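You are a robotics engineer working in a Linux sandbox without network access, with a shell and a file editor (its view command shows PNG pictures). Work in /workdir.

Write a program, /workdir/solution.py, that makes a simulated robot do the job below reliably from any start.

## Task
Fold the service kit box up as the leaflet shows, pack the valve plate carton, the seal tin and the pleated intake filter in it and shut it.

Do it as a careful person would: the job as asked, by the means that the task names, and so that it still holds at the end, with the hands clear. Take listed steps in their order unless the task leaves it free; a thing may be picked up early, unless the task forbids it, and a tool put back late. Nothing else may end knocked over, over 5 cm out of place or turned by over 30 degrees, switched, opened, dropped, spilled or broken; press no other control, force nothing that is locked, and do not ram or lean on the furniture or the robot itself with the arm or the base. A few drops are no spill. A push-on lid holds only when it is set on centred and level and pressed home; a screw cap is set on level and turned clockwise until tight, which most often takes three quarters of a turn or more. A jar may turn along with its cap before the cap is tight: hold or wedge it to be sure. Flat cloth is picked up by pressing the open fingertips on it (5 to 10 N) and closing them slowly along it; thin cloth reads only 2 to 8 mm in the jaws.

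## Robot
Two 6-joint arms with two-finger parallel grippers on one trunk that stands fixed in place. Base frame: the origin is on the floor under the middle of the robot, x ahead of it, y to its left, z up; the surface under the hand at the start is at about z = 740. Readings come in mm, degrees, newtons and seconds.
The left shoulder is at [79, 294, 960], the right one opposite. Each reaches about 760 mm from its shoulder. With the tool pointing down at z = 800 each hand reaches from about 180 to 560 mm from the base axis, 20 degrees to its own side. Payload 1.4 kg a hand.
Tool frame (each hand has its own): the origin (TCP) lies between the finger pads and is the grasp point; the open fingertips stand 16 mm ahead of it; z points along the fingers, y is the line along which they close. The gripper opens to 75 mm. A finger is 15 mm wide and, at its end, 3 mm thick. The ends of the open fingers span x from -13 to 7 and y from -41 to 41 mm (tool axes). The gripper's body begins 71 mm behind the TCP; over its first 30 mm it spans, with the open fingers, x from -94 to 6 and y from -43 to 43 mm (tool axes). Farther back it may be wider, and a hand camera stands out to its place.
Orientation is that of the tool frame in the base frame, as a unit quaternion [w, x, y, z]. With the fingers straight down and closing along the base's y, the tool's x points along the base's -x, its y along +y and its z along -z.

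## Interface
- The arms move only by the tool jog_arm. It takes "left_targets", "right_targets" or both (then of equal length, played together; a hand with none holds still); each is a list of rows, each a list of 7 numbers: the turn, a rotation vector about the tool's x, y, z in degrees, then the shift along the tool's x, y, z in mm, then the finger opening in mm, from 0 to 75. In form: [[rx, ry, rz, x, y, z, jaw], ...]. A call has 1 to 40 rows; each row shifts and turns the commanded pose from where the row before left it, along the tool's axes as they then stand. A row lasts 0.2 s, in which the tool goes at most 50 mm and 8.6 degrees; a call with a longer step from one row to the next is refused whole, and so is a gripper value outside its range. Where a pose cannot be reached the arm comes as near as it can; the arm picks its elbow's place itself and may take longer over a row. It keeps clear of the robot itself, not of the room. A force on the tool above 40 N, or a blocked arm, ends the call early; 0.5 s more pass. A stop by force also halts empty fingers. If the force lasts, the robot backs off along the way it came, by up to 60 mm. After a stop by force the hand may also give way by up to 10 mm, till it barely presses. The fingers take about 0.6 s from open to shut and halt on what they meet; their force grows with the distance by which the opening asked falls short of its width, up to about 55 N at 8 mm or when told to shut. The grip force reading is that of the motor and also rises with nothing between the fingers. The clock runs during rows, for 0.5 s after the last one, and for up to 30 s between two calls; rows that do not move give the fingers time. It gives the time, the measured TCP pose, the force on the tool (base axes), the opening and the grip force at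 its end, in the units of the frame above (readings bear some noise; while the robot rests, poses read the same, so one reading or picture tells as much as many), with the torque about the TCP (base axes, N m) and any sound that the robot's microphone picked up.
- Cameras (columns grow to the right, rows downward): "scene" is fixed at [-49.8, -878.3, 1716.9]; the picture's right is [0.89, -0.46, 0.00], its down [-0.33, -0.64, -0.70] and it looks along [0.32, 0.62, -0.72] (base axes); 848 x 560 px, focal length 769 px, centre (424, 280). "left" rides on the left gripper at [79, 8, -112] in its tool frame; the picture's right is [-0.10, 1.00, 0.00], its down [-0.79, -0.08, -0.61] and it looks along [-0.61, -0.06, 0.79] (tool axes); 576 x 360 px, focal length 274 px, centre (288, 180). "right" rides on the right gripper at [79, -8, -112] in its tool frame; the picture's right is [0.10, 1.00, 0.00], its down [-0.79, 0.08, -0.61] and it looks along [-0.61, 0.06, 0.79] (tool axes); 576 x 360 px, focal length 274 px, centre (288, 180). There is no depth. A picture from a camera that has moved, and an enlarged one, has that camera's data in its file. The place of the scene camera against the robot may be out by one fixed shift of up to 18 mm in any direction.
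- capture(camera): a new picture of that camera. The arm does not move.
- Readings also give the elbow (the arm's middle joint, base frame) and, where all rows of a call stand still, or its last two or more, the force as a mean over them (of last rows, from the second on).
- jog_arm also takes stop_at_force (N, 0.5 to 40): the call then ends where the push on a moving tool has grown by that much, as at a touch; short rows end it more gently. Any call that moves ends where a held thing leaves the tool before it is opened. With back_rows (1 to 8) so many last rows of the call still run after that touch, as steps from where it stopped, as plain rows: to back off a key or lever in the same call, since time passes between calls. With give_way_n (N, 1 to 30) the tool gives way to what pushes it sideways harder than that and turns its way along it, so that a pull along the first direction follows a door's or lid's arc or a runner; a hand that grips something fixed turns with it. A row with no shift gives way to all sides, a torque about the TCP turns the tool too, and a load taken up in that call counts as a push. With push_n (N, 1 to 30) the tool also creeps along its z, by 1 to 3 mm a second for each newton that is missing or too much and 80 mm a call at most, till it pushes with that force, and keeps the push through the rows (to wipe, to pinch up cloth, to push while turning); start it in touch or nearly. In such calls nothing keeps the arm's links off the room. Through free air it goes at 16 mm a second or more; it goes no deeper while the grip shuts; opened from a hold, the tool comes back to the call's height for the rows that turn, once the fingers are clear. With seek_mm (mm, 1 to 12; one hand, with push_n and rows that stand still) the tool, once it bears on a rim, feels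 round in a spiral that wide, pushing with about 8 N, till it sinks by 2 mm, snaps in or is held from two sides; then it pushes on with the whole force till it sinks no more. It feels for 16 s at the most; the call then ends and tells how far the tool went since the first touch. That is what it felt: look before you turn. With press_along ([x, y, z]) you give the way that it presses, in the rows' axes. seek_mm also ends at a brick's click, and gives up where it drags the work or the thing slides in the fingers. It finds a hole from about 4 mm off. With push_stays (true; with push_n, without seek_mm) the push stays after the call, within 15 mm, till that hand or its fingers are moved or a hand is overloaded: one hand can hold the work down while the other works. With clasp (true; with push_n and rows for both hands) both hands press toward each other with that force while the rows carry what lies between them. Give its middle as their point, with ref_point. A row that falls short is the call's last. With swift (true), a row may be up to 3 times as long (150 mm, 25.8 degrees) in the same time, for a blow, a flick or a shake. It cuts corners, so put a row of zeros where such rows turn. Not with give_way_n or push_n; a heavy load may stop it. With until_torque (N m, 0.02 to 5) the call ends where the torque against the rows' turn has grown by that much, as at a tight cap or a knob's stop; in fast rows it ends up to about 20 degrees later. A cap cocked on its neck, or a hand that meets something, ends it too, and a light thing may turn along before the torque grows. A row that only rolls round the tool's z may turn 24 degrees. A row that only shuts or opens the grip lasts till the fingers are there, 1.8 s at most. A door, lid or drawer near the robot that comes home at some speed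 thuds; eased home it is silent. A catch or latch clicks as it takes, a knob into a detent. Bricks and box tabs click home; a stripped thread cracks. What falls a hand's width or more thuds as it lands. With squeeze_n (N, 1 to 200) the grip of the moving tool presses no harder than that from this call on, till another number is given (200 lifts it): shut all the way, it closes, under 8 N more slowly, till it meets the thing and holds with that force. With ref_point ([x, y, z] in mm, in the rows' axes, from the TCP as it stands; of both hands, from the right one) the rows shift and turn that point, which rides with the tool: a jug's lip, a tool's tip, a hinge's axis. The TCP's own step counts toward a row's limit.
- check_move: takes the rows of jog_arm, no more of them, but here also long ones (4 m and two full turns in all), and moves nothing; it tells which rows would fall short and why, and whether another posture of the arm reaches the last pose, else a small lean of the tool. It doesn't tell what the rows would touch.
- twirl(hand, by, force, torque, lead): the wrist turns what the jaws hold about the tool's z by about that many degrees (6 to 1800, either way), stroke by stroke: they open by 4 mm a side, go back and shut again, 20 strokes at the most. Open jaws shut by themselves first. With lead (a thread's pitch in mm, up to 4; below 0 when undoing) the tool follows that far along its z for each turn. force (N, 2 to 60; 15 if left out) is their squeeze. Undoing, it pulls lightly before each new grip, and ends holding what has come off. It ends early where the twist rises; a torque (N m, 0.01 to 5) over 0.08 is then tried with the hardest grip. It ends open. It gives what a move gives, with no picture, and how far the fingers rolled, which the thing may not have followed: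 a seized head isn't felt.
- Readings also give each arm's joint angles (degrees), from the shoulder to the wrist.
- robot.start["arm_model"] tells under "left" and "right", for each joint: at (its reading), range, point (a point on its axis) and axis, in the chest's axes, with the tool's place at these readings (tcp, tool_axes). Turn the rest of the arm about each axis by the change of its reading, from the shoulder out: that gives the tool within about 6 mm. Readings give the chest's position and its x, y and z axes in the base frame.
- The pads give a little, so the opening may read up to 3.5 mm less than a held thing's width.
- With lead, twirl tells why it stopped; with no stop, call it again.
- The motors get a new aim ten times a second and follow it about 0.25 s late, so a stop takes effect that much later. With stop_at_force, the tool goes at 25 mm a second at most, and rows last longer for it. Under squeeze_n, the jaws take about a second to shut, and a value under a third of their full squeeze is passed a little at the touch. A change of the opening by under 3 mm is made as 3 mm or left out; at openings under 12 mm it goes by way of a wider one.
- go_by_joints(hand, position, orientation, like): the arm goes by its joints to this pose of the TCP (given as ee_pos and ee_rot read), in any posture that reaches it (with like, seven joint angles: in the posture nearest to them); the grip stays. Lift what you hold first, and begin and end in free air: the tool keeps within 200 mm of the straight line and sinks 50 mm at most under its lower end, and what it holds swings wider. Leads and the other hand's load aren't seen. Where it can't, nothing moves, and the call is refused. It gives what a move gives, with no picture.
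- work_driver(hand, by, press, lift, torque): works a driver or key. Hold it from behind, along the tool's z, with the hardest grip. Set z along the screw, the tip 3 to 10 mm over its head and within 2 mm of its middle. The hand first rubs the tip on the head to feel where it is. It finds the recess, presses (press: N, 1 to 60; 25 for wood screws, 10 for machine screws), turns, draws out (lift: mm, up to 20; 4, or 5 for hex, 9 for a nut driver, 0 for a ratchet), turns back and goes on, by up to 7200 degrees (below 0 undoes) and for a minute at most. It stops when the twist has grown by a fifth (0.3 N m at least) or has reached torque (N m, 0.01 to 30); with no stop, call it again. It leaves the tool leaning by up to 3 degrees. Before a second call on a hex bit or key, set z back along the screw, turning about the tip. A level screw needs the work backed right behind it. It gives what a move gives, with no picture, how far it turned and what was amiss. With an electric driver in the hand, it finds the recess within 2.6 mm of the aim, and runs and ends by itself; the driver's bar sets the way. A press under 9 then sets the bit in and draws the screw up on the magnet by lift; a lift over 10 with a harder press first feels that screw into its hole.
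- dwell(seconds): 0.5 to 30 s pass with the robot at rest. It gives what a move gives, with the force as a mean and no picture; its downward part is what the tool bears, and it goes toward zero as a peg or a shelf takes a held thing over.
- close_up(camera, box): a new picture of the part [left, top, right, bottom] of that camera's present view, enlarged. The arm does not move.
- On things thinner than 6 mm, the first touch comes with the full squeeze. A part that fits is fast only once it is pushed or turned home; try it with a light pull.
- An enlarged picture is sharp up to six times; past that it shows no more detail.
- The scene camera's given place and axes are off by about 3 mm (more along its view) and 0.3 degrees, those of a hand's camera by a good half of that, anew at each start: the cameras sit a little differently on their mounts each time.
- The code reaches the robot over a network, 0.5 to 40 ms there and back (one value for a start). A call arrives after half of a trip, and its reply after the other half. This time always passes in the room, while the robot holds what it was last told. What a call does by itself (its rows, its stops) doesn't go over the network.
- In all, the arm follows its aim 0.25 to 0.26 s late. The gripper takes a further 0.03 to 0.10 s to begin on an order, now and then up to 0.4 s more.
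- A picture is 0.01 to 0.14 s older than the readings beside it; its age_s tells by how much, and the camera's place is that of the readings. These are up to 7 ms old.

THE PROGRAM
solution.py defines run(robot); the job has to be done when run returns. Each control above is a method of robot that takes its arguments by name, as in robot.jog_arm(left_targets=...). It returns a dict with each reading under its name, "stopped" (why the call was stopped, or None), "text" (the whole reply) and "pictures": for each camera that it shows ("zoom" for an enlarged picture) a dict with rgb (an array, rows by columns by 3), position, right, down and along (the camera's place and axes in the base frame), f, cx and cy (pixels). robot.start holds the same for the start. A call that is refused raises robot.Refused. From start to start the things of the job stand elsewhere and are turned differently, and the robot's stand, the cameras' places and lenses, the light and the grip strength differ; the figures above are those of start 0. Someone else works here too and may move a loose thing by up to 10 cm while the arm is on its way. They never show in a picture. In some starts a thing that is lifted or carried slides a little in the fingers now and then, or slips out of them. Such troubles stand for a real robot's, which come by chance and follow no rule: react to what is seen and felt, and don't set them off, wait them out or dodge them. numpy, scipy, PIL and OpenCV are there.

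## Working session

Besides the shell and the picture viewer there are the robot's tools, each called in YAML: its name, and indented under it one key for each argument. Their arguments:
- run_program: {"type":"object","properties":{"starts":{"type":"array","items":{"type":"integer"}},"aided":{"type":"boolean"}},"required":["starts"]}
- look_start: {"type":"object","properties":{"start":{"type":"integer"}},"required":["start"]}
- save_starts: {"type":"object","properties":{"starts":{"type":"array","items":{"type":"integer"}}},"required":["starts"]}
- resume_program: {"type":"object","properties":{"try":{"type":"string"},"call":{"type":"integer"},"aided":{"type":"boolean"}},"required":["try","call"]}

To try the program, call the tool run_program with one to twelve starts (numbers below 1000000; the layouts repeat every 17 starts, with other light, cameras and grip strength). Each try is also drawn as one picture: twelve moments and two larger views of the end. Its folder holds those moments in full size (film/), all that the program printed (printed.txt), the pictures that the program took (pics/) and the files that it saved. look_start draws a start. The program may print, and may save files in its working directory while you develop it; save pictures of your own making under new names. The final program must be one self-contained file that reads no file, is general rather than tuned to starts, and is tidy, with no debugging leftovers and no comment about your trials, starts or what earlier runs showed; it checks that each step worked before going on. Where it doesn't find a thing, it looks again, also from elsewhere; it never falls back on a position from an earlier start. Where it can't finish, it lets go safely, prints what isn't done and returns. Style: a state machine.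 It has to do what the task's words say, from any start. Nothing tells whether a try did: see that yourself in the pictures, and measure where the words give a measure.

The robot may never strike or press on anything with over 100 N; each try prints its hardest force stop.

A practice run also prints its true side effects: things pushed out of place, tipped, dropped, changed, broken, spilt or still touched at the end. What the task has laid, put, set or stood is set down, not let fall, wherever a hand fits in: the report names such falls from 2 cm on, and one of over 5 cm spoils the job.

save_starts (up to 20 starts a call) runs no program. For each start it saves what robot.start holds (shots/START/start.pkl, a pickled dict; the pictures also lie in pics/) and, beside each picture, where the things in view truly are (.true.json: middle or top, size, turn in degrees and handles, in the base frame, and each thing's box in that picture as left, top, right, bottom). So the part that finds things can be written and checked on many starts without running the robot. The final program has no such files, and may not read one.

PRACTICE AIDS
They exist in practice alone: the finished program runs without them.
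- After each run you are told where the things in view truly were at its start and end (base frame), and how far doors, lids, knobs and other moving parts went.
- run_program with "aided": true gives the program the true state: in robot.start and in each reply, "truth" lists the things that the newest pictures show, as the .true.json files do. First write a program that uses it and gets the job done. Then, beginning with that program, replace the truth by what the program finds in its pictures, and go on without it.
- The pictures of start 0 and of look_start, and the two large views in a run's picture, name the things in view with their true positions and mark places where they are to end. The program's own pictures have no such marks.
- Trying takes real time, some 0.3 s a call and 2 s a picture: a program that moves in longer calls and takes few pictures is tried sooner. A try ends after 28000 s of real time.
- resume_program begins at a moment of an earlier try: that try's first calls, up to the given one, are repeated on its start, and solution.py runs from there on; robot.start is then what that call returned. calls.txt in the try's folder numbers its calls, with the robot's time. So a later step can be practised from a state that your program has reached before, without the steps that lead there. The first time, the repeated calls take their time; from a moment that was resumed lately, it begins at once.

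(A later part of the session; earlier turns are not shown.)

```bash
cd /workdir; cat src/p1.py
```

```text
"""Fold the service kit box, pack the carton, the tin and the filter in it and shut it.

Lengths are in mm, angles in degrees and forces in N. The box's frame lies on the table under the
middle of its bottom, with +y toward the lid and -y toward the front wall.
"""
import copy
import math
import re

import cv2
import numpy as np
from scipy.spatial.transform import Rotation

HANDS = ('left', 'right')
TABLE = 740.0
TIP = np.array([0, 0, 16.0])  # the fingertips' middle in the tool frame


class Trouble(Exception):
    """A step did not go as planned."""


def require(ok, why):
    if not ok:
        raise Trouble(why)


# ---------------------------------------------------------------- geometry

def sin(angle):
    return math.sin(math.radians(angle))


def cos(angle):
    return math.cos(math.radians(angle))


def slope(rise, run):
    return math.degrees(math.atan2(rise, run))


def wrap(angle):
    return (angle + 180) % 360 - 180


def norm(v):
    return float(np.linalg.norm(v))


def unit(v):
    return np.asarray(v, float) / norm(v)


def turn(rotvec):
    return Rotation.from_rotvec(np.radians(rotvec)).as_matrix()


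def turn_between(a, b):
    """The rotation vector from pose a to pose b, in a's axes."""
    return np.degrees(Rotation.from_matrix(a[:3, :3].T @ b[:3, :3]).as_rotvec())


def pose(rotation, position):
    result = np.eye(4)
    result[:3, :3], result[:3, 3] = rotation, position
    return result


def pose_from_axes(axes, position):
    return pose(Rotation.from_matrix(np.column_stack(axes)).as_matrix(), position)


def on_table(x, y, yaw):
    return pose(turn([0, 0, yaw]), [x, y, TABLE])


def about(point, rotvec):
    rotation = turn(rotvec)
    return pose(rotation, point - rotation @ np.asarray(point, float))


def inverse(frame):
    return pose(frame[:3, :3].T, -frame[:3, :3].T @ frame[:3, 3])


def apply(frame, points):
    return np.asarray(points, float) @ frame[:3, :3].T + frame[:3, 3]


def shifted(frame, shift):
    return pose(frame[:3, :3], frame[:3, 3] + shift)


def blend(a, b, t):
    return pose(a[:3, :3] @ turn(t * turn_between(a, b)), a[:3, 3] + t * (b[:3, 3] - a[:3, 3]))


def at_height(outline, z):
    return np.c_[outline, np.full(len(outline), z)]


class Chain:
    """One arm's kinematics, by its six moving joints."""

    MOVING = [0, 1, 3, 4, 5, 6]

    def __init__(self, start, hand):
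        model, chest = start['arm_model'][hand], np.array(start['chest position'])
        self.zero = np.array(model['at'])[self.MOVING]
        self.points = np.array(model['point'])[self.MOVING] + chest
        self.axes = np.array([unit(model['axis'][i]) for i in self.MOVING])
        self.low, self.high = np.array(model['range'])[self.MOVING].T
        self.tool = pose_from_axes(model['tool_axes'], model['tcp'] + chest)

    def links(self, joints):
        """The tool's pose and its Jacobian (shift, then turn, per radian)."""
        turns = turn(self.axes * (joints - self.zero)[:, None])
        link, points, axes = np.eye(4), [], []
        for point, axis, rotation in zip(self.points, self.axes, turns):
            points.append(apply(link, point))
            axes.append(link[:3, :3] @ axis)
            link = link @ pose(rotation, point - rotation @ point)
        tool = link @ self.tool
        return tool, np.c_[np.cross(axes, tool[:3, 3] - points), axes].T

    def forward(self, joints):
        return self.links(joints)[0]

    def solve(self, goal, joints, offset=0):
        """The joints, from these on, that come nearest to the goal, and by how much they miss."""
        for _ in range(40):
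            tool, jacobian = self.links(joints + offset)
            swing = tool[:3, :3] @ np.radians(turn_between(tool, goal))
            error = np.r_[goal[:3, 3] - tool[:3, 3], 200 * swing]
            if norm(error) < 0.05:
                break
            jacobian[3:] *= 200
            normal = jacobian.T @ jacobian + 100 * np.eye(6)
            step = np.degrees(np.linalg.solve(normal, jacobian.T @ error))
            joints = np.clip(joints + step * min(1, 20 / abs(step).max()), self.low, self.high)
        return joints, norm(error)


# ---------------------------------------------------------------- the blank and the items

def both_halves(right):
    return right + mirrored(right)


def mirrored(outline):
    return [(-x, y) for x, y in outline[::-1]]


CARD = 3.0
SIDE = [(86.5, -68.2), (135, -68.2), (135, 68.2), (86.5, 68.2)]
FRONT_EAR = [(90, -68.2), (90, -127), (123.3, -127), (133.2, -107.2), (133.2, -68.2)]
BACK_EAR = [(90, 68.2), (133.2, 68.2), (133.2, 105), (123.3, 124.8), (90, 124.8)]
WING = [(82, 127), (91, 128.7), (98.5, 134), (106.5, 143), (114.5, 155), (122.3, 171),
        (122.3, 232.3), (82, 248)]
INNER = [(30, -172), (32, -175), (63, -175), (65, -172), (81, -172), (84.3, -126.6)]

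# name: the panel that it hangs on, a point on its crease, the crease's axis, its flat outline
PANELS = {
    'base': (None, (0, 0), (1, 0), both_halves([(86.5, -71.6), (86.5, 71.6)])),
    'front': ('base', (0, -71.6), (-1, 0), both_halves([(87.8, -119.6), (87.8, -71.6)])),
    'top': ('front', (0, -119.6), (-1, 0), both_halves([(84.5, -126.6), (84.5, -119.6)])),
    'inner': ('top', (0, -126.6), (-1, 0), both_halves(INNER)),
    'back': ('base', (0, 71.6), (1, 0), both_halves([(87, 71.6), (87, 120.5)])),
    'lid': ('back', (0, 119.7), (1, 0), both_halves([(83, 119.7), (83, 254.5)])),
    'flap': ('lid', (0, 252.4), (1, 0), both_halves([(78, 252.4), (65.6, 294.2)])),
    'side+': ('base', (86.5, 0), (0, -1), SIDE),
    'side-': ('base', (-86.5, 0), (0, 1), mirrored(SIDE)),
    'front ear+': ('side+', (111, -68.2), (-1, 0), FRONT_EAR),
    'front ear-': ('side-', (-111, -68.2), (-1, 0), mirrored(FRONT_EAR)),
    'back ear+': ('side+', (111, 68.2), (1, 0), BACK_EAR),
    'back ear-': ('side-', (-111, 68.2), (1, 0), mirrored(BACK_EAR)),
    'wing+': ('lid', (82, 186), (0, -1), WING),
    'wing-': ('lid', (-82, 186), (0, 1), mirrored(WING)),
}
CREASES = list(PANELS)[1:]


def disc(radius):
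    return [(radius * cos(a), radius * sin(a)) for a in range(0, 360, 15)]


# name: outline from above, height, width between the fingers
ITEMS = {
    'carton': ([(46, 29), (-46, 29), (-46, -29), (46, -29)], 18, 58),
    'tin': (disc(26.5), 20, 53),
    'filter': (disc(23), 22, 46),
}


def panel_frames(angles):
    """Where each panel's flat outline goes in the box's frame at these crease angles."""
    frames = {'base': np.eye(4)}
    for name in CREASES:
        parent, point, axis, _ = PANELS[name]
        bend = np.array([*axis, 0.0]) * angles.get(name, 0)
        frames[name] = frames[parent] @ about([*point, CARD / 2], bend)
    return frames


def carried_by(name):
    """A panel and all that hang on it."""
    return [name] + [m for child in CREASES if PANELS[child][0] == name for m in carried_by(child)]


def along_outline(outline):
    """Points 4 mm apart along an outline, and its direction at each."""
    corners, points, directions = at_height(outline, 0), [], []
    for a, b in zip(corners, np.roll(corners, -1, 0)):
        count = int(norm(b - a) / 4)
        points += [a + (b - a) * (i + 0.5) / count for i in range(count)]
        directions += [unit(b - a)] * count
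    return np.array(points), np.array(directions)


EDGES = {name: along_outline(panel[3]) for name, panel in PANELS.items()}
MOVES_WITH = np.array([[name in carried_by(crease) for crease in CREASES] for name in PANELS])
```

```bash
cd /workdir; cat src/p2.py
```

```text
# ---------------------------------------------------------------- pictures

def ramp(value, zero, one):
    return np.clip((value - zero) / (one - zero), 0, 1)


def sample(image, pixels):
    grid = np.asarray(pixels, 'f4').reshape(len(pixels), -1, 2)
    return cv2.remap(image, grid[..., 0], grid[..., 1], cv2.INTER_LINEAR).reshape(pixels.shape[:-1])


class Picture:
    """A hand camera's picture, taken with open jaws and sorted by colour."""

    # the open gripper as the left camera sees it
    GRIPPER = np.array([(214, 151), (97, 270), (155, 359), (449, 359), (507, 278), (468, 226),
                        (360, 139), (358, 160), (373, 268), (300, 274), (290, 305), (224, 310),
                        (222, 175)])

    def __init__(self, hand, data):
        self.hand, self.focal = hand, data['f']
        self.centre = np.array([data['cx'], data['cy']]) - 0.5
        self.read = pose_from_axes([data[k] for k in ('right', 'down', 'along')], data['position'])
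        self.camera = self.read
        self.shape = data['rgb'].shape[:2]
        gripper = self.GRIPPER if hand == 'left' else self.GRIPPER * [-1, 1] + [575, 0]
        hidden = cv2.fillPoly(np.zeros(self.shape, 'u1'), [gripper.astype('i4')], 1)
        self.open = (1 - cv2.dilate(hidden, np.ones((15, 15)))).astype('f4')

        rgb = cv2.GaussianBlur(data['rgb'].astype('f4'), (0, 0), 0.8)
        grey = rgb[320:350, 220:360].mean((0, 1))  # the gripper's body gives the white balance
        r, g, b = (rgb * (grey.mean() / grey).astype('f4')).transpose(2, 0, 1)
        total = r + g + b + 15
        self.green = g - r
        self.mat = ramp((g - r) / total, 0.02, 0.09) * ramp((g - b) / total, -0.01, 0.02)
        self.card = ramp((r - g) / total, 0.02, 0.045) * ramp((r - b) / total, 0.06, 0.1)
        dark = ramp(total / (3 * grey.mean() + 15), 1.7, 1.4) * ramp(abs(g - r) / total, 0.05, 0.03)
        self.cues = {'carton': ramp((b - r) / total, 0.18, 0.26) * ramp((b - g) / total, 0.04, 0.1),
                     'tin': ramp((r - g) / total, 0.17, 0.24) * ramp((g - b) / total, 0.08, 0.04),
                     'filter': dark * self.open}

    def project(self, points):
        """Pixels of points in the camera's frame."""
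        return points[..., :2] / np.maximum(points[..., 2:], 5) * self.focal + self.centre

    def on_plane(self, pixel, z):
        ray = self.camera[:3, :3] @ [*((pixel - self.centre) / self.focal), 1]
        return (self.camera[:3, 3] + ray * (z - self.camera[2, 3]) / min(ray[2], -1e-3))[:2]

    def from_above(self, image, grid):
        """An image's values at the grid's points on the table."""
        return sample(image, self.project(apply(inverse(self.camera), grid)))

    def paint(self, mask, points, hull=False):
        """Fill a polygon that is given in the camera's frame, as far as it is before the lens."""
        if points[:, 2].min() < 20:
            kept = []
            for a, b in zip(points, np.roll(points, -1, 0)):
                if a[2] >= 20:
                    kept.append(a)
                if (a[2] >= 20) != (b[2] >= 20):
                    kept.append(a + (b - a) * (20 - a[2]) / (b[2] - a[2]))
            points = np.array(kept)
        if len(points):
            pixels = np.round(self.project(points) * 16).astype('i4')
            cv2.fillPoly(mask, [cv2.convexHull(pixels) if hull else pixels], 255, shift=4)
        return mask

    def silhouette(self, view, angles, names=PANELS):
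        """The mask of these panels; view takes the box's frame to the camera's."""
        frames, mask = panel_frames(angles), np.zeros(self.shape, 'u1')
        for name in names:
            for z in (0, CARD / 2, CARD):
                self.paint(mask, apply(view @ frames[name], at_height(PANELS[name][3], z)))
        return mask

    def outline(self, view, angles):
        """Points on the box's silhouette: their panels, places on them, pixels and normals."""
        frames, mask, found = panel_frames(angles), self.silhouette(view, angles), []
        for index, (name, (points, directions)) in enumerate(EDGES.items()):
            frame = view @ frames[name]
            low, high, ahead = (self.project(apply(frame, points + step))
                                for step in (0, [0, 0, CARD], directions))
            across = (ahead - low)[:, ::-1] * [1, -1]
            across /= np.linalg.norm(across, axis=1, keepdims=True) + 1e-9
            for normals in (across, -across):
                upper = ((high - low) * normals).sum(1, keepdims=True) > 0
                pixels = np.where(upper, high, low)
                inside, near, far = (sample(mask, pixels + k * normals) for k in (-1.5, 2, 4))
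                keep = (inside > 128) & (near < 60) & (far < 60) & (apply(frame, points)[:, 2] > 20)
                keep &= ((pixels > 4) & (pixels < np.array(self.shape[::-1]) - 5)).all(1)
                places = points + upper * [0, 0, CARD]
                found.append((np.full(keep.sum(), index), places[keep], pixels[keep], normals[keep]))
        return [np.concatenate(column) for column in zip(*found)]

    def edges_near(self, pixels, normals, reach):
        """How far along each normal the card gives way to the mat, and where it does at all."""
        steps = np.arange(-reach - 7, reach + 5.0)
        line = pixels[:, None] + steps[:, None] * normals[:, None]
        mat, card = (np.c_[np.zeros(len(line)), np.cumsum(sample(image, line), 1)]
                     for image in (self.mat, self.card))
        i = np.arange(7, len(steps) - 3)
        score = (mat[:, i + 4] - 2 * mat[:, i] + mat[:, i - 4]) / 4
        score *= ramp(card[:, i] - card[:, i - 7], 0, 2.5)
        best = (score - 0.25 * abs(steps[i] - 0.5) / reach).argmax(1)
        fine = steps[i][best, None] - 0.5 + np.arange(-3, 3.1, 0.5)
        green = sample(self.green, pixels[:, None] + fine[..., None] * normals[:, None])
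        weight = np.maximum(np.diff(green, axis=1), 0) ** 2 + 1e-9
        offsets = (weight * (fine[:, 1:] - 0.25)).sum(1) / weight.sum(1)
        return offsets, score[np.arange(len(line)), best] > 0.5

    def agreement(self, view, angles):
        """For each panel, how many outline points the picture bears out and how many it refutes."""
        panels, _, pixels, normals = self.outline(view, angles)
        right = wrong = np.zeros(0, bool)
        if len(panels):
            offsets, found = self.edges_near(pixels, normals, 4)
            right = found & (abs(offsets) < 2)
            wrong = ~right & ((sample(self.mat, pixels - 3 * normals) > 0.6)
                              | (sample(self.card, pixels + 3 * normals) > 0.6))
        return [np.bincount(panels[which], minlength=len(PANELS)) for which in (right, wrong)]

    def best_angle(self, view, angles, name, limits):
        """The crease's angle, near the expected one, that covers most card and least mat."""
        own = carried_by(name)
        others = self.silhouette(view, angles, [n for n in PANELS if n not in own])
        gain = (self.card - self.mat) * (cv2.dilate(others, np.ones((5, 5))) == 0)
        tried = np.arange(limits[0], limits[1] + 1, 3.0)
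        scores = np.array([gain[self.silhouette(view, {**angles, name: a}, own) > 0].sum()
                           for a in tried])
        fitting = tried[scores > scores.max() - max(40, 0.04 * abs(scores.max()))]
        return fitting[abs(fitting - angles[name]).argmin()]

    def box_guesses(self, around, angles, shift, swing):
        """The best few places (x, y, yaw) for the box within shift and swing of a place."""
        cell, half = 5, 68
        steps = np.arange(-half - shift // cell, half + shift // cell + 1) * cell
        grid = np.dstack([*np.meshgrid(around[0] + steps, around[1] + steps),
                          np.full((len(steps),) * 2, TABLE)])
        evidence = self.from_above(self.card - self.mat, grid)
        eye, frames, guesses = self.camera[:3, 3], panel_frames(angles), []
        for yaw in around[2] + np.arange(-swing, swing + 1, 4):
            shadow = np.zeros((2 * half + 1,) * 2, 'f4')
            for name, panel in PANELS.items():
                points = apply(on_table(*around[:2], yaw) @ frames[name], at_height(panel[3], 1))
                stretch = (eye[2] - TABLE) / np.maximum(eye[2] - points[:, 2:], 30)
                cast = (eye + (points - eye) * stretch)[:, :2] - around[:2]
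                cv2.fillPoly(shadow, [np.round(cast / cell + half).astype('i4')], 1)
            _, score, _, best = cv2.minMaxLoc(cv2.matchTemplate(evidence, shadow, cv2.TM_CCORR))
            guesses.append((score, *(around[:2] + steps[half + np.array(best)]), yaw))
        chosen = []
        for _, *place in sorted(guesses, reverse=True):
            if len(chosen) < 4 and all(abs(wrap(place[2] - other[2])) > 12 for other in chosen):
                chosen.append(np.array(place))
        return chosen

    def item_mask(self, name, place, grow=0):
        """An item's silhouette at (x, y, yaw). The tin's wall mirrors the mat: its top alone."""
        outline, height, _ = ITEMS[name]
        outline = np.array(outline) * (1 + grow / norm(outline[0]))
        levels = (height,) if name == 'tin' else (0, height)
        points = np.vstack([at_height(outline, z) for z in levels])
        points = apply(inverse(self.camera) @ on_table(*place), points)
        return self.paint(np.zeros(self.shape, 'u1'), points, hull=True) > 0

    def blobs(self, name):
        """Where on the table there are patches of an item's colour of about the right size."""
        cue = cv2.morphologyEx((self.cues[name] > 0.5).astype('u1'), cv2.MORPH_CLOSE, np.ones((5, 5)))
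        _, _, stats, middles = cv2.connectedComponentsWithStats(cue)
        for area, middle in zip(stats[1:, cv2.CC_STAT_AREA], middles[1:]):
            spot = self.on_plane(middle, TABLE + ITEMS[name][1])
            if area > 20 and 130 < spot[0] < 720 and abs(spot[1]) < 660:
                if 0.1 < area / (self.item_mask(name, [*spot, 0]).sum() + 1) < 1.8:
                    yield spot

    def find_item(self, name):
        """The item's place (x, y, yaw) on the mat and its size in pixels, or None."""
        thing = (1 - 2 * self.mat) * self.open
        if name != 'filter':
            thing -= 2 * self.card * (1 - self.cues[name]) * self.open

        def score(place):
            return thing[self.item_mask(name, place)].sum()

        best = None
        for spot in self.blobs(name):
            yaws = range(0, 180, 15) if name == 'carton' else [0]
            place = max((np.array([*spot, yaw]) for yaw in yaws), key=score)
            moves = np.vstack([np.zeros(3), np.eye(3), -np.eye(3)])
            for step in (8, 8, 8, 4, 4, 4, 2, 2, 2, 1, 1, 1):
                place = max(place + step * moves, key=score)
            inside = self.item_mask(name, place)
            ring = self.item_mask(name, place, 12) & ~self.item_mask(name, place, 4)
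            seen = self.open[inside].sum()
            depth = norm(self.camera[:3, 3] - [*place[:2], TABLE])
            whole = cv2.contourArea(np.array(ITEMS[name][0], 'f4')) * (self.focal / depth) ** 2
            alone = ((self.mat + self.card) * self.open)[ring].sum() / (self.open[ring].sum() + 1)
            fits = thing[inside].sum() > 0.6 * seen and alone > 0.65
            if fits and seen > 0.6 * max(whole, inside.sum()) and (not best or seen > best[1]):
                best = place, seen
        return best


class Belief:
    """A Kalman filter over the box's place, its crease angles and the joints' reading errors.

    The state has 12 numbers for each arm (fixed errors, then those that change with the posture),
    the box's x, y and yaw, and the angles.
    """

    FIXED = np.array([1.5, 2.5, 3, 3.5, 2, 4])
    CHANGING = np.array([0.25, 0.3, 0.4, 0.6, 0.3, 0.6])
    PLACE, ANGLES = slice(24, 27), slice(27, None)

    def __init__(self, arms):
        self.arms, self.found, self.calibrated = arms, False, set()
        spread = np.r_[self.FIXED, self.CHANGING, self.FIXED, self.CHANGING, 300, 300, 90,
                       np.full(len(CREASES), 0.3)]
        self.state, self.covariance = np.zeros(len(spread)), np.diag(spread ** 2)
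        self.state[self.PLACE] = 400, 0, 0

    @property
    def place(self):
        return self.state[self.PLACE].copy()

    @property
    def box(self):
        return on_table(*self.place)

    @property
    def angles(self):
        return dict(zip(CREASES, self.state[self.ANGLES]))

    def expect(self, angles, spread):
        """Replace what is known of these creases' angles."""
        for name, angle in angles.items():
            i = self.ANGLES.start + CREASES.index(name)
            self.covariance[i] = self.covariance[:, i] = 0
            self.state[i], self.covariance[i, i] = angle, spread ** 2

    def disturb(self, shift, swing, place=None):
        """The box may have moved by about this much, from where it was or from a new place."""
        self.covariance[self.PLACE, self.PLACE] += np.diag([shift, shift, swing]) ** 2
        if place is not None:
            self.state[self.PLACE] = *place[:2], self.place[2] + wrap(place[2] - self.place[2])

    def errors(self, hand, state):
        return state[12 * HANDS.index(hand):][:12].reshape(2, 6).sum(0)

    def camera(self, picture, state):
        arm = self.arms[picture.hand]
        return arm.chain.forward(picture.joints + self.errors(picture.hand, state)) @ arm.mount

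    def view(self, picture, state):
        view = inverse(self.camera(picture, state)) @ on_table(*state[self.PLACE])
        return view, dict(zip(CREASES, state[self.ANGLES]))

    def advance(self, picture):
        """Let what may have changed since the last picture grow less certain."""
        arm = self.arms[picture.hand]
        picture.joints = arm.chain.solve(picture.read @ inverse(arm.mount), arm.joints)[0]
        moved, arm.last_seen = picture.joints - arm.last_seen, picture.joints
        kept = np.exp(-abs(moved) / 25 - norm(moved) / 60)
        i = np.arange(6) + 6 + 12 * HANDS.index(picture.hand)
        self.state[i] *= kept
        self.covariance[i] *= kept[:, None]
        self.covariance[:, i] *= kept
        self.covariance[i, i] += (1 - kept ** 2) * self.CHANGING ** 2
        creep = np.where(self.state[self.ANGLES] > 5, 1.5, 0.4)
        self.covariance[self.ANGLES, self.ANGLES] += np.diag(creep ** 2)
        self.disturb(1, 0.3)

    def residuals(self, picture, state, panels, places, targets, normals):
        """How far the outline points are from their edges, and how that goes with the state."""
        view, angles = self.view(picture, state)
        frames = np.array([view @ frame for frame in panel_frames(angles).values()])
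        points = np.einsum('nij,nj->ni', frames[panels, :3], at_height(places, 1))
        pull = np.c_[normals, -(normals * points[:, :2]).sum(1) / points[:, 2]]
        pull *= picture.focal / points[:, 2:]
        jacobian = np.zeros((len(points), len(state)))
        first, back = 12 * HANDS.index(picture.hand), inverse(view)
        for i in [*range(first, first + 6), 24, 25, 26]:
            nudged = self.view(picture, state + 0.01 * np.eye(len(state))[i])[0] @ back
            jacobian[:, i] = ((apply(nudged, points) - points) * pull).sum(1) / 0.01
        jacobian[:, first + 6:first + 12] = jacobian[:, first:first + 6]
        for i, name in enumerate(CREASES):
            _, point, axis, _ = PANELS[name]
            lever = points - apply(frames[i + 1], [*point, CARD / 2])
            motion = np.cross(frames[i + 1, :3, :2] @ np.radians(axis), lever)
            jacobian[:, self.ANGLES.start + i] = (motion * pull).sum(1) * MOVES_WITH[panels, i]
        return ((picture.project(points) - targets) * normals).sum(1), jacobian

    def fit(self, picture, state, reaches):
        """Draw the model's outline onto the picture's edges, from this state on."""
        prior = information = np.linalg.inv(self.covariance)
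        for reach in (*reaches, 6, 4, 3):
            panels, places, pixels, normals = picture.outline(*self.view(picture, state))
            if len(panels) < 10:
                break
            offsets, found = picture.edges_near(pixels, normals, reach)
            edges = [a[found] for a in (panels, places, pixels + offsets[:, None] * normals, normals)]
            scale = max(0.6, reach / 5)
            for _ in range(3):
                misses, jacobian = self.residuals(picture, state, *edges)
                weighted = jacobian.T / (1 + (misses / scale) ** 2) / (3 * scale) ** 2
                information = weighted @ jacobian + prior
                pull = weighted @ misses + prior @ (state - self.state)
                state = state - np.linalg.solve(information, pull)
        right, wrong = picture.agreement(*self.view(picture, state))
        return Fit(state, np.linalg.inv(information), right, wrong)

    def refit(self, picture, fit, name, limits):
        """Search one crease's angle between limits and fit again."""
        view, angles = self.view(picture, fit.state)
        self.expect({name: picture.best_angle(view, angles, name, limits)}, 6)
        state = fit.state.copy()
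        state[self.ANGLES.start + CREASES.index(name)] = self.angles[name]
        return self.fit(picture, state, (10,))

    def update(self, picture, doubts=None):
        """Take in a picture; doubts give the limits of angles that may be far from the expected.

        Returns whether the box was recognised.
        """
        self.advance(picture)
        picture.camera = self.camera(picture, self.state)
        before, best = (self.state.copy(), self.covariance.copy()), None
        for start in self.starting_points(picture):
            fit = self.fit(picture, *start)
            for name, limits in (doubts or {}).items():
                fit = self.refit(picture, fit, name, limits)
            self.state[self.ANGLES] = before[0][self.ANGLES]
            if not best or fit.merit > best.merit + 10:
                best = fit
            if best.sure and self.found:
                break
        if not best.sure or not self.found and best.right.sum() < 80:
            self.state, self.covariance = before
            return False
        self.state, self.covariance, self.found = best.state, best.covariance, True
        self.calibrated.add(picture.hand)
        self.arms[picture.hand].errors = self.errors(picture.hand, self.state)
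        picture.camera = self.camera(picture, self.state)
        return True

    def starting_points(self, picture):
        """States to fit from: the expected one, then those with the box where a search finds it."""
        if self.found:
            yield self.state.copy(), (10,)
            yield self.state.copy(), (30, 18, 10)
        window = (140, 32) if self.found else (300, 180)
        guesses = picture.box_guesses(self.place, self.angles, *window)
        if picture.hand in self.calibrated:
            self.disturb(60, 20)
        for guess in guesses:
            state = self.state.copy()
            state[self.PLACE] = guess
            yield state, (30, 18, 10)


class Fit:
    """A state fitted to a picture, with the outline points for and against it by panel."""

    def __init__(self, state, covariance, right, wrong):
        self.state, self.covariance, self.right, self.wrong = state, covariance, right, wrong
        self.merit = right.sum() - 2 * wrong.sum()
        self.sure = right.sum() >= 25 and wrong.sum() < 0.15 * right.sum()
```

```bash
cd /workdir; cat dev/rig.py; cat dev/lib.py
```

```text
from card import *
class Trouble(Exception):
    """A step did not go as planned."""
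SERVO=np.array([80,80,80,10,10,10.])
TIP=np.array([0,0,16.]); TABLE=740.; SAG=.6
class Way:
    def __init__(s,T,force=(0,0,0),jaw=None,pt=TIP): s.T=T; s.force=np.array(force,float); s.jaw=jaw; s.pt=np.array(pt,float)
class Arm:
    def __init__(s,start,h):
        s.kin=Kin(start,h); s.cmd=reading(start,h); s.q=s.kin.ik(s.cmd)[0]; s.sent=s.q.copy(); s.want=s.q.copy(); s.q_seen=s.q.copy()
        s.mount=inv(s.cmd)@campose(start['pictures'][h]) if h in start['pictures'] else None
        s.jaw=75.; s.force=np.zeros(3); s.pt=TIP; s.sense=np.zeros(6); s.off=np.zeros(6); s.longer=3.
        s.band=np.array([[.25,1.3,.3,.4,.55,.6],[.25,1.2,1.1,.4,.55,.6]])
    def fk(s,q): return s.kin.fk(q+s.off)@pose(np.eye(3),[0,0,s.longer])
    def halt(s,r,h): s.cmd=reading(r,h); s.sent=s.q.copy(); s.want=s.q.copy(); s.force=np.zeros(3)
    def now(s): return s.fk(s.q)
    def aim(s): return s.fk(s.want)
    def ik(s,T,seed=None):
        q,err=s.kin.ik(T@pose(np.eye(3),[0,0,-s.longer]),(s.want if seed is None else seed)+s.off,slack=s.off)
        return q-s.off,err
    def order(s,q,force,pt):
        """Joint aims that bring the soft joints to q against their friction and a push."""
        s.sense=np.clip(s.sense+(q-s.want)*5,-1,1); s.want=q
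        T,J,_=s.kin.fk(q+s.off,True); load=np.degrees((J[:3].T@force+J[3:].T@np.cross(T[:3,:3]@pt,force))/1000/SERVO)
        return np.clip(q+load+s.sense*s.band.mean(0)+(s.band[0]-s.band[1])/2,s.kin.lim[:,0]+.5,s.kin.lim[:,1]-.5)
class Rig:
    WANDER=np.array([.25,.3,.4,.6,.3,.6])
    def __init__(s,robot):
        s.robot=robot; s.last=robot.start; s.arm={h:Arm(robot.start,h) for h in H}; s.heard=''
        s.x=np.zeros(27); s.P=np.diag(np.r_[np.tile(np.r_[[1.5,2.5,3,3.5,2,4],s.WANDER],2),100,100,30]**2); s.ang={}; s.sd={}
    def call(s,name,**kw):
        r=getattr(s.robot,name)(**kw)
        if 'left_ee_pos' in r:
            s.last=r
            for h,a in s.arm.items(): a.q=a.kin.ik(reading(r,h),np.array(r[h+'_joint angles'])[IDX])[0]
        s.heard+=' '.join(re.findall(r'click\w*|thud\w*',r['text']))
        return r
    def box(s,x=None):
        x=s.x if x is None else x; return pose(rv([0,0,x[26]]),[x[24],x[25],TABLE])
    def loosen(s,mm,deg): s.P[24:,24:]+=np.diag([mm**2,mm**2,deg**2])
    def gap(s,h): return s.last[h+'_finger_gap']
    def move(s,plan,speed=25,turn=6,rest=0,joints=False,**kw):
        plan={h:(p if isinstance(p,list) else [p]) for h,p in plan.items()}
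        cur={h:Way(s.arm[h].aim(),s.arm[h].force,s.arm[h].jaw,s.arm[h].pt) for h in plan}; q={h:s.arm[h].want for h in plan}; path=[]
        for i in range(max(map(len,plan.values()))):
            nxt={h:copy.copy(p[min(i,len(p)-1)]) for h,p in plan.items()}; q0=dict(q); n=1
            for h,w in nxt.items():
                c=cur[h]; w.jaw=c.jaw if w.jaw is None else w.jaw
                n=max(n,np.linalg.norm(w.T[:3,3]-c.T[:3,3])/speed,np.linalg.norm(tov(c.T[:3,:3].T@w.T[:3,:3]))/turn,np.linalg.norm(w.force-c.force)/5)
            if joints:
                end={h:s.reach(h,w.T,None) for h,w in nxt.items()}; n=max(n,*[abs(end[h]-q0[h]).max()/turn/1.3 for h in nxt])
            n=math.ceil(n-1e-6)
            for t in np.arange(1,n+1)/n:
                row={}
                for h,w in nxt.items():
                    c=cur[h]; q[h]=q0[h]+t*(end[h]-q0[h]) if joints else s.reach(h,lerp(c.T,w.T,t),q[h])
                    row[h]=(q[h],c.force+t*(w.force-c.force),w.pt,w.jaw if min(w.jaw,c.jaw)==0 else c.jaw+t*(w.jaw-c.jaw))
                path.append(row)
            cur=nxt
        steps=[{h:(s.arm[h].order(*r[:3]),r[3]) for h,r in row.items()} for row in path]
        for h,w in cur.items(): s.arm[h].force,s.arm[h].pt=w.force,w.pt
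        return s.play(steps+steps[-1:]*rest,rest>1,**kw)
    def grip(s,h,jaw,squeeze=200):
        s.arm[h].jaw=jaw; r=s.call('jog_arm',**{h+'_targets':[[0]*6+[float(jaw)]]},squeeze_n=squeeze)
        if r['stopped']: s.arm[h].halt(r,h); raise Trouble(r['stopped'])
    def reach(s,h,T,seed):
        a=s.arm[h]
        if seed is None:
            d=T[:3,3]-a.kin.P[0]; az=np.degrees(np.arctan2(d[1],d[0])); seed=np.array([az,35,75,60,90,0.])
        q,err=a.ik(T,seed)
        if err>8: raise Trouble(f'the {h} hand cannot reach {T[:3,3].round()}')
        return q
    def easy(s,h,T):
        """Whether the arm reaches T with something to spare at every joint."""
        try: q=s.reach(h,T,None)
        except Trouble: return False
        lim=s.arm[h].kin.lim; return min((q-lim[:,0]).min(),(lim[:,1]-q).min())>3 and q[2]>28
    def play(s,steps,learn=False,**kw):
        before={h:s.arm[h].q.copy() for h in steps[0]}; prev={h:s.arm[h].cmd for h in before}; rows=[]
        for step in steps:
            T={h:s.arm[h].kin.fk(step[h][0]) for h in before}
            n=max(1,*[math.ceil(max(np.linalg.norm(T[h][:3,3]-prev[h][:3,3])/49,np.linalg.norm(tov(prev[h][:3,:3].T@T[h][:3,:3]))/8.5)) for h in T])
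            rows+=[{h:(lerp(prev[h],T[h],(j+1)/n),step[h][1]) for h in T} for j in range(n)]; prev=T
        for i in range(0,len(rows),40):
            part=rows[i:i+40]; targets={}
            for h in before:
                chain=[s.arm[h].cmd]+[row[h][0] for row in part]; deltas=[inv(A)@B for A,B in zip(chain,chain[1:])]
                targets[h+'_targets']=[[*map(float,tov(D[:3,:3])),*map(float,D[:3,3]),float(np.clip(row[h][1],0,75))] for D,row in zip(deltas,part)]
            r=s.call('jog_arm',**targets,**kw)
            short=re.findall(r'(left|right) hand out of reach.*?row (\d+)',r['text'])
            brushed=re.search(r'row (\d+) .(left|right) hand.: the held thing left',r['stopped'] or '')
            if brushed and s.arm[brushed[2]].jaw>20:
                for h in before: s.arm[h].cmd=reading(r,h)
                return s.play([{h:(s.arm[h].kin.ik(T,s.arm[h].q)[0],jaw) for h,(T,jaw) in row.items()} for row in rows[i+int(brushed[1])-1:]],**kw)
            done=part[min(int(n) for _,n in short)-1 if short else -1]
            for h in before:
                a=s.arm[h]; a.cmd,a.jaw=done[h]; a.sent=a.kin.ik(a.cmd,a.q)[0]
                if r['stopped'] or short: a.want=a.q.copy(); a.force=np.zeros(3)
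                if r['stopped'] or h in dict(short): a.cmd=reading(r,h); a.sent=a.q.copy()
            if r['stopped'] or short: raise Trouble(r['stopped'] or re.search(r'.*out of reach.*',r['text'])[0])
        for h in before:
            a=s.arm[h]; lag,went=a.sent-a.q,a.q-before[h]
            for j in range(6):
                if learn and not a.force.any() and abs(went[j])>.3 and went[j]*a.sense[j]>.99*abs(went[j]) and abs(lag[j])<(2.2 if j in(1,2) else 1.2):
                    side=int(went[j]<0); a.band[side,j]+=.4*(lag[j]*np.sign(went[j])-a.band[side,j])
    def settle(s,h,tol=1.5,tries=3):
        a=s.arm[h]
        for _ in range(tries):
            if np.linalg.norm(ap(a.now(),a.pt)-ap(a.aim(),a.pt))<tol: return
            e=a.want-a.q; sg=np.sign(e); band=np.where(e>0,a.band[0],a.band[1]); big=abs(e)>np.array([.08,.08,.08,.15,.15,.4])
            q=np.where((a.sent-a.q)*sg>band-.2,a.sent+np.clip(e,-1,1),a.want+sg*band); a.sense=np.where(big,sg,a.sense)
            s.play([{h:(np.where(big,q,a.sent),a.jaw)}]*2,True)
    def miss(s,h):
        """How far the working point is from its aim; the readings run ahead of a loaded fingertip."""
        a=s.arm[h]; return ap(a.aim(),a.pt)-ap(a.now(),a.pt)+SAG*a.force
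    def track(s,h,way,limit=12,tries=1,tol=2,speed=6):
        """Go to way under an unknown load: what the point fell short by is added to the push."""
        a=s.arm[h]
        for i in range(tries):
            T,J,_=a.kin.fk(a.want+a.off,True); J=J[:3]+np.cross(J[3:].T,T[:3,:3]@a.pt).T; e=s.miss(h)
            if i and np.linalg.norm(e)<tol: return
            force=a.force+.7*np.linalg.solve(J/SERVO@J.T/1000,e)+(0 if i else way.force)
            s.move({h:Way(way.T,force*min(1,limit/(np.linalg.norm(force)+1e-6)),way.jaw,way.pt)},speed=speed,turn=5)
    def picture(s,cam): return s.call('capture',camera=cam)['pictures'][cam]
    def see(s,h,c=None,free=None,scan=None):
        free={**s.sd,**(free or {})}; c=s.picture(h) if c is None else c; a=s.arm[h]; o=12*H.index(h); q=a.kin.ik(campose(c)@inv(a.mount),a.q)[0]
        rho=np.exp(-abs(q-a.q_seen)/25-np.linalg.norm(q-a.q_seen)/60); a.q_seen=q; e=slice(o+6,o+12)
        s.x[e]*=rho; s.P[e]*=rho[:,None]; s.P[:,e]*=rho; s.P[e,e]+=np.diag((1-rho**2)*s.WANDER**2)
        view=lambda x:inv(a.kin.fk(q+x[o:o+6]+x[e])@a.mount)@s.box(x)
        def slope(x): Mi=inv(view(x)); return np.array([nudge_of(view(x+.01*d)@Mi)/.01 for d in np.eye(27)]).T
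        G=slope(s.x); S=G@s.P@G.T+np.diag([.05]*3+[.3]*3)**2; M0=view(s.x)
        sd=c['f']*np.sqrt(np.radians(1)**2*(S[0,0]+S[1,1])+(S[3,3]+S[4,4])/200**2)
        if scan: s.ang[scan]=swing(c,M0,s.ang,scan); free[scan]=5
        M,an,n,err,cov=fit(c,M0,s.ang,free,S,[k for k in (30,18,10) if k<3*sd or k==10]+[6,4,3])
        ok=n>=30 and err<.6
        if ok:
            x=s.x.copy(); Rm=np.linalg.inv(np.linalg.inv(cov[:6,:6])-.999*np.linalg.inv(S)); z=nudge_of(M@inv(M0)); z=z+Rm@np.linalg.solve(S,z)
            for it in range(3):
                G=slope(x); K=s.P@G.T@np.linalg.inv(G@s.P@G.T+Rm+np.diag([.05]*3+[.3]*3)**2)
                x=s.x+K@(z-nudge_of(view(x)@inv(M0))+G@(x-s.x))
            s.x=x; s.P=s.P-K@G@s.P; s.P=(s.P+s.P.T)/2; s.ang.update(an)
            s.sd.update({n:min(free[n],max(1.5,2*cov[6+i,6+i]**.5)) for i,n in enumerate(free)})
        for k,g in enumerate(H): s.arm[g].off=s.x[12*k:12*k+6]+s.x[12*k+6:12*k+12]
        s.fitted=(h,n,round(err,2),nudge_of(M@inv(M0)),{k:round(an[k]) for k in free or {}})
        return ok
import re, numpy as np, pickle, math, time, copy
from scipy.spatial.transform import Rotation as Rot
np.set_printoptions(precision=1,suppress=True,linewidth=160)
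def unit(v): v=np.asarray(v,float); return v/np.linalg.norm(v)
def rv(v): return Rot.from_rotvec(np.radians(v)).as_matrix()
def tov(R): return np.degrees(Rot.from_matrix(R).as_rotvec())
def pose(R,p):
    T=np.eye(4); T[:3,:3]=R; T[:3,3]=p; return T
def inv(T): return pose(T[:3,:3].T,-T[:3,:3].T@T[:3,3])
def ap(T,p): return np.asarray(p,float)@T[:3,:3].T+T[:3,3]
def axes(z,x):
    z=unit(z); x=np.asarray(x,float); x=unit(x-z*(x@z)); return np.column_stack([x,np.cross(z,x),z])
def reading(r,h):
    w,x,y,z=r[h+'_ee_rot']; return pose(Rot.from_quat([x,y,z,w]).as_matrix(),r[h+'_ee_pos'])
def lerp(A,B,t): return pose(A[:3,:3]@rv(t*tov(A[:3,:3].T@B[:3,:3])),A[:3,3]+t*(B[:3,3]-A[:3,3]))
def at(R,tip,off=(0,0,16)): return pose(R,np.asarray(tip,float)-R@np.asarray(off,float))
def shift(T,d): return pose(T[:3,:3],T[:3,3]+d)
IDX=[0,1,3,4,5,6]
class Kin:
    def __init__(s,start,h):
        m=start['arm_model'][h]; c=np.array(start['chest position'])
        s.q0=np.array(m['at'])[IDX]; s.P=np.array(m['point'])[IDX]+c
        s.A=np.array([unit(m['axis'][i]) for i in IDX]); s.lim=np.array(m['range'])[IDX]
        s.T0=pose(Rot.from_matrix(np.array(m['tool_axes']).T).as_matrix(),np.array(m['tcp'])+c)
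    def fk(s,q,jac=False):
        M=np.eye(4); P=[];A=[]
        for i in range(6):
            P.append(ap(M,s.P[i])); A.append(M[:3,:3]@s.A[i])
            a=s.A[i]; t=math.radians(q[i]-s.q0[i]); K=np.array([[0,-a[2],a[1]],[a[2],0,-a[0]],[-a[1],a[0],0]])
            R=np.eye(3)+math.sin(t)*K+(1-math.cos(t))*K@K
            M=M@pose(R,s.P[i]-R@s.P[i])
        T=M@s.T0
        if not jac: return T
        P=np.array(P);A=np.array(A)
        return T,np.vstack([np.cross(A,T[:3,3]-P).T,A.T]),P
    def ik(s,T,q=None,n=40,slack=0):
        q=np.array(s.q0 if q is None else q,float)
        for i in range(n):
            F,J,_=s.fk(q,True); e=np.r_[T[:3,3]-F[:3,3],200*np.radians(tov(T[:3,:3]@F[:3,:3].T))]
            if np.linalg.norm(e)<0.05: break
            J=J*np.array([1,1,1,200,200,200])[:,None]
            d=np.degrees(np.linalg.solve(J.T@J+100*np.eye(6),J.T@e)); d*=min(1,20/abs(d).max())
            q=np.clip(q+d,s.lim[:,0]+slack,s.lim[:,1]+slack)
        return q,np.linalg.norm(e)
H=('left','right')
class Bot:
    def __init__(s,robot,cmd=None):
        s.r=robot; s.last=robot.start; s.log=[]
        s.cmd={h:reading(robot.start,h) for h in H} if cmd is None else cmd
        s.jaw={h:75. if robot.start[h+'_finger_gap']>70 else robot.start[h+'_finger_gap'] for h in H}
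        s.truth={}; s.note(robot.start,'start',None)
    def note(s,r,what,arg):
        for t in r.get('truth',[]): s.truth[t['name'].replace('service kit box ','')]=t
        s.log.append((what,arg,{k:v for k,v in r.items() if k not in('pictures',)},{h:s.cmd[h].copy() for h in H}))
        if 'left_ee_pos' in r: s.last=r
        return r
    def save(s): pickle.dump(s.log,open('log.pkl','wb'))
    def T(s,h): return reading(s.last,h)
    def F(s,h): return np.array(s.last[h+'_force'])
    def q(s,h): return np.array(s.last[h+'_joint angles'])[IDX]
    def go(s,left=None,right=None,v=25,w=7,jaw=None,hold=0,**kw):
        W={h:([p] if isinstance(p,np.ndarray) else list(p)) for h,p in (('left',left),('right',right)) if p is not None}
        jaw=jaw or {}
        for h in jaw: W.setdefault(h,[s.cmd[h]])
        n=max(len(p) for p in W.values()); path={h:[] for h in W}; cur={h:s.cmd[h] for h in W}
        for i in range(n):
            nxt={h:W[h][min(i,len(W[h])-1)] for h in W}
            k=max(1,*[math.ceil(max(np.linalg.norm(nxt[h][:3,3]-cur[h][:3,3])/v,np.linalg.norm(tov(cur[h][:3,:3].T@nxt[h][:3,:3]))/w)-1e-6) for h in W])
            for h in W: path[h]+=[lerp(cur[h],nxt[h],(j+1)/k) for j in range(k)]
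            cur=nxt
        for h in W: path[h]+=[cur[h]]*hold
        s.jaw.update(jaw); N=len(next(iter(path.values())))
        for a in range(0,N,40):
            rows={}
            for h in W:
                rr=[]
                for T in path[h][a:a+40]:
                    D=inv(s.cmd[h])@T; rr.append([*map(float,tov(D[:3,:3])),*map(float,D[:3,3]),float(s.jaw[h])]); s.cmd[h]=T
                rows[h+'_targets']=rr
            r=s.r.jog_arm(**rows,**kw); s.note(r,'jog',(rows,kw))
            if r['stopped']:
                print('STOPPED',r['stopped'])
                for h in W: s.cmd[h]=s.T(h)
                break
            m=re.findall(r'(left|right) hand out of reach.*?row (\d+)(.*)',r['text'])
            if m:
                print('SHORT',m); k=min(int(x[1]) for x in m)
                for h in W: s.cmd[h]=path[h][a+k-1]
                break
        return r
    def snap(s,cam,box=None,name=None):
        r=s.r.capture(camera=cam) if box is None else s.r.close_up(camera=cam,box=[int(b) for b in box])
        s.note(r,'pic',(cam,box)); return next(iter(r['pictures'].values()))
    def zoom(s,p,half=120,cam='scene'):
        c=s.r.start['pictures'][cam] if not hasattr(s,'scene') else s.scene
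        u=proj(c,p); k=half*c['f']/np.linalg.norm(np.array(p)-c['position'])
        x=np.clip(u[0],k*1.5,848-k*1.5); y=np.clip(u[1],k,560-k)
        return s.snap(cam,[x-k*1.5,y-k,x+k*1.5,y+k])
    def box(s):
        t=s.truth['service kit box']; return pose(rv([0,0,t['yaw']]),[t['centre'][0],t['centre'][1],740.])
    def angles(s): return ' '.join(f"{''.join(w[0] for w in n.split()) if ' ' in n else n}={t['now']:.0f}" for n,t in sorted(s.truth.items()) if 'now' in t and abs(t['now'])>0.6)
    def show(s,tag,h):
        t=s.truth.get('service kit box',{}); B=s.box() if t else np.eye(4); T=s.T(h)
        print(f"{tag:8s} n={len(s.log)-1} tip",ap(inv(B),ap(T,[0,0,16])),'cmd-read',B[:3,:3].T@(ap(s.cmd[h],[0,0,16])-ap(T,[0,0,16])),'F',B[:3,:3].T@s.F(h),'gap',s.last[h+'_finger_gap'],'box',t.get('centre'),t.get('yaw'),t.get('tilt'),s.angles())
def proj(c,p):
    d=np.asarray(p,float)-c['position']; z=d@c['along']
    return np.stack([c['cx']+c['f']*(d@c['right'])/z,c['cy']+c['f']*(d@c['down'])/z],-1)
```

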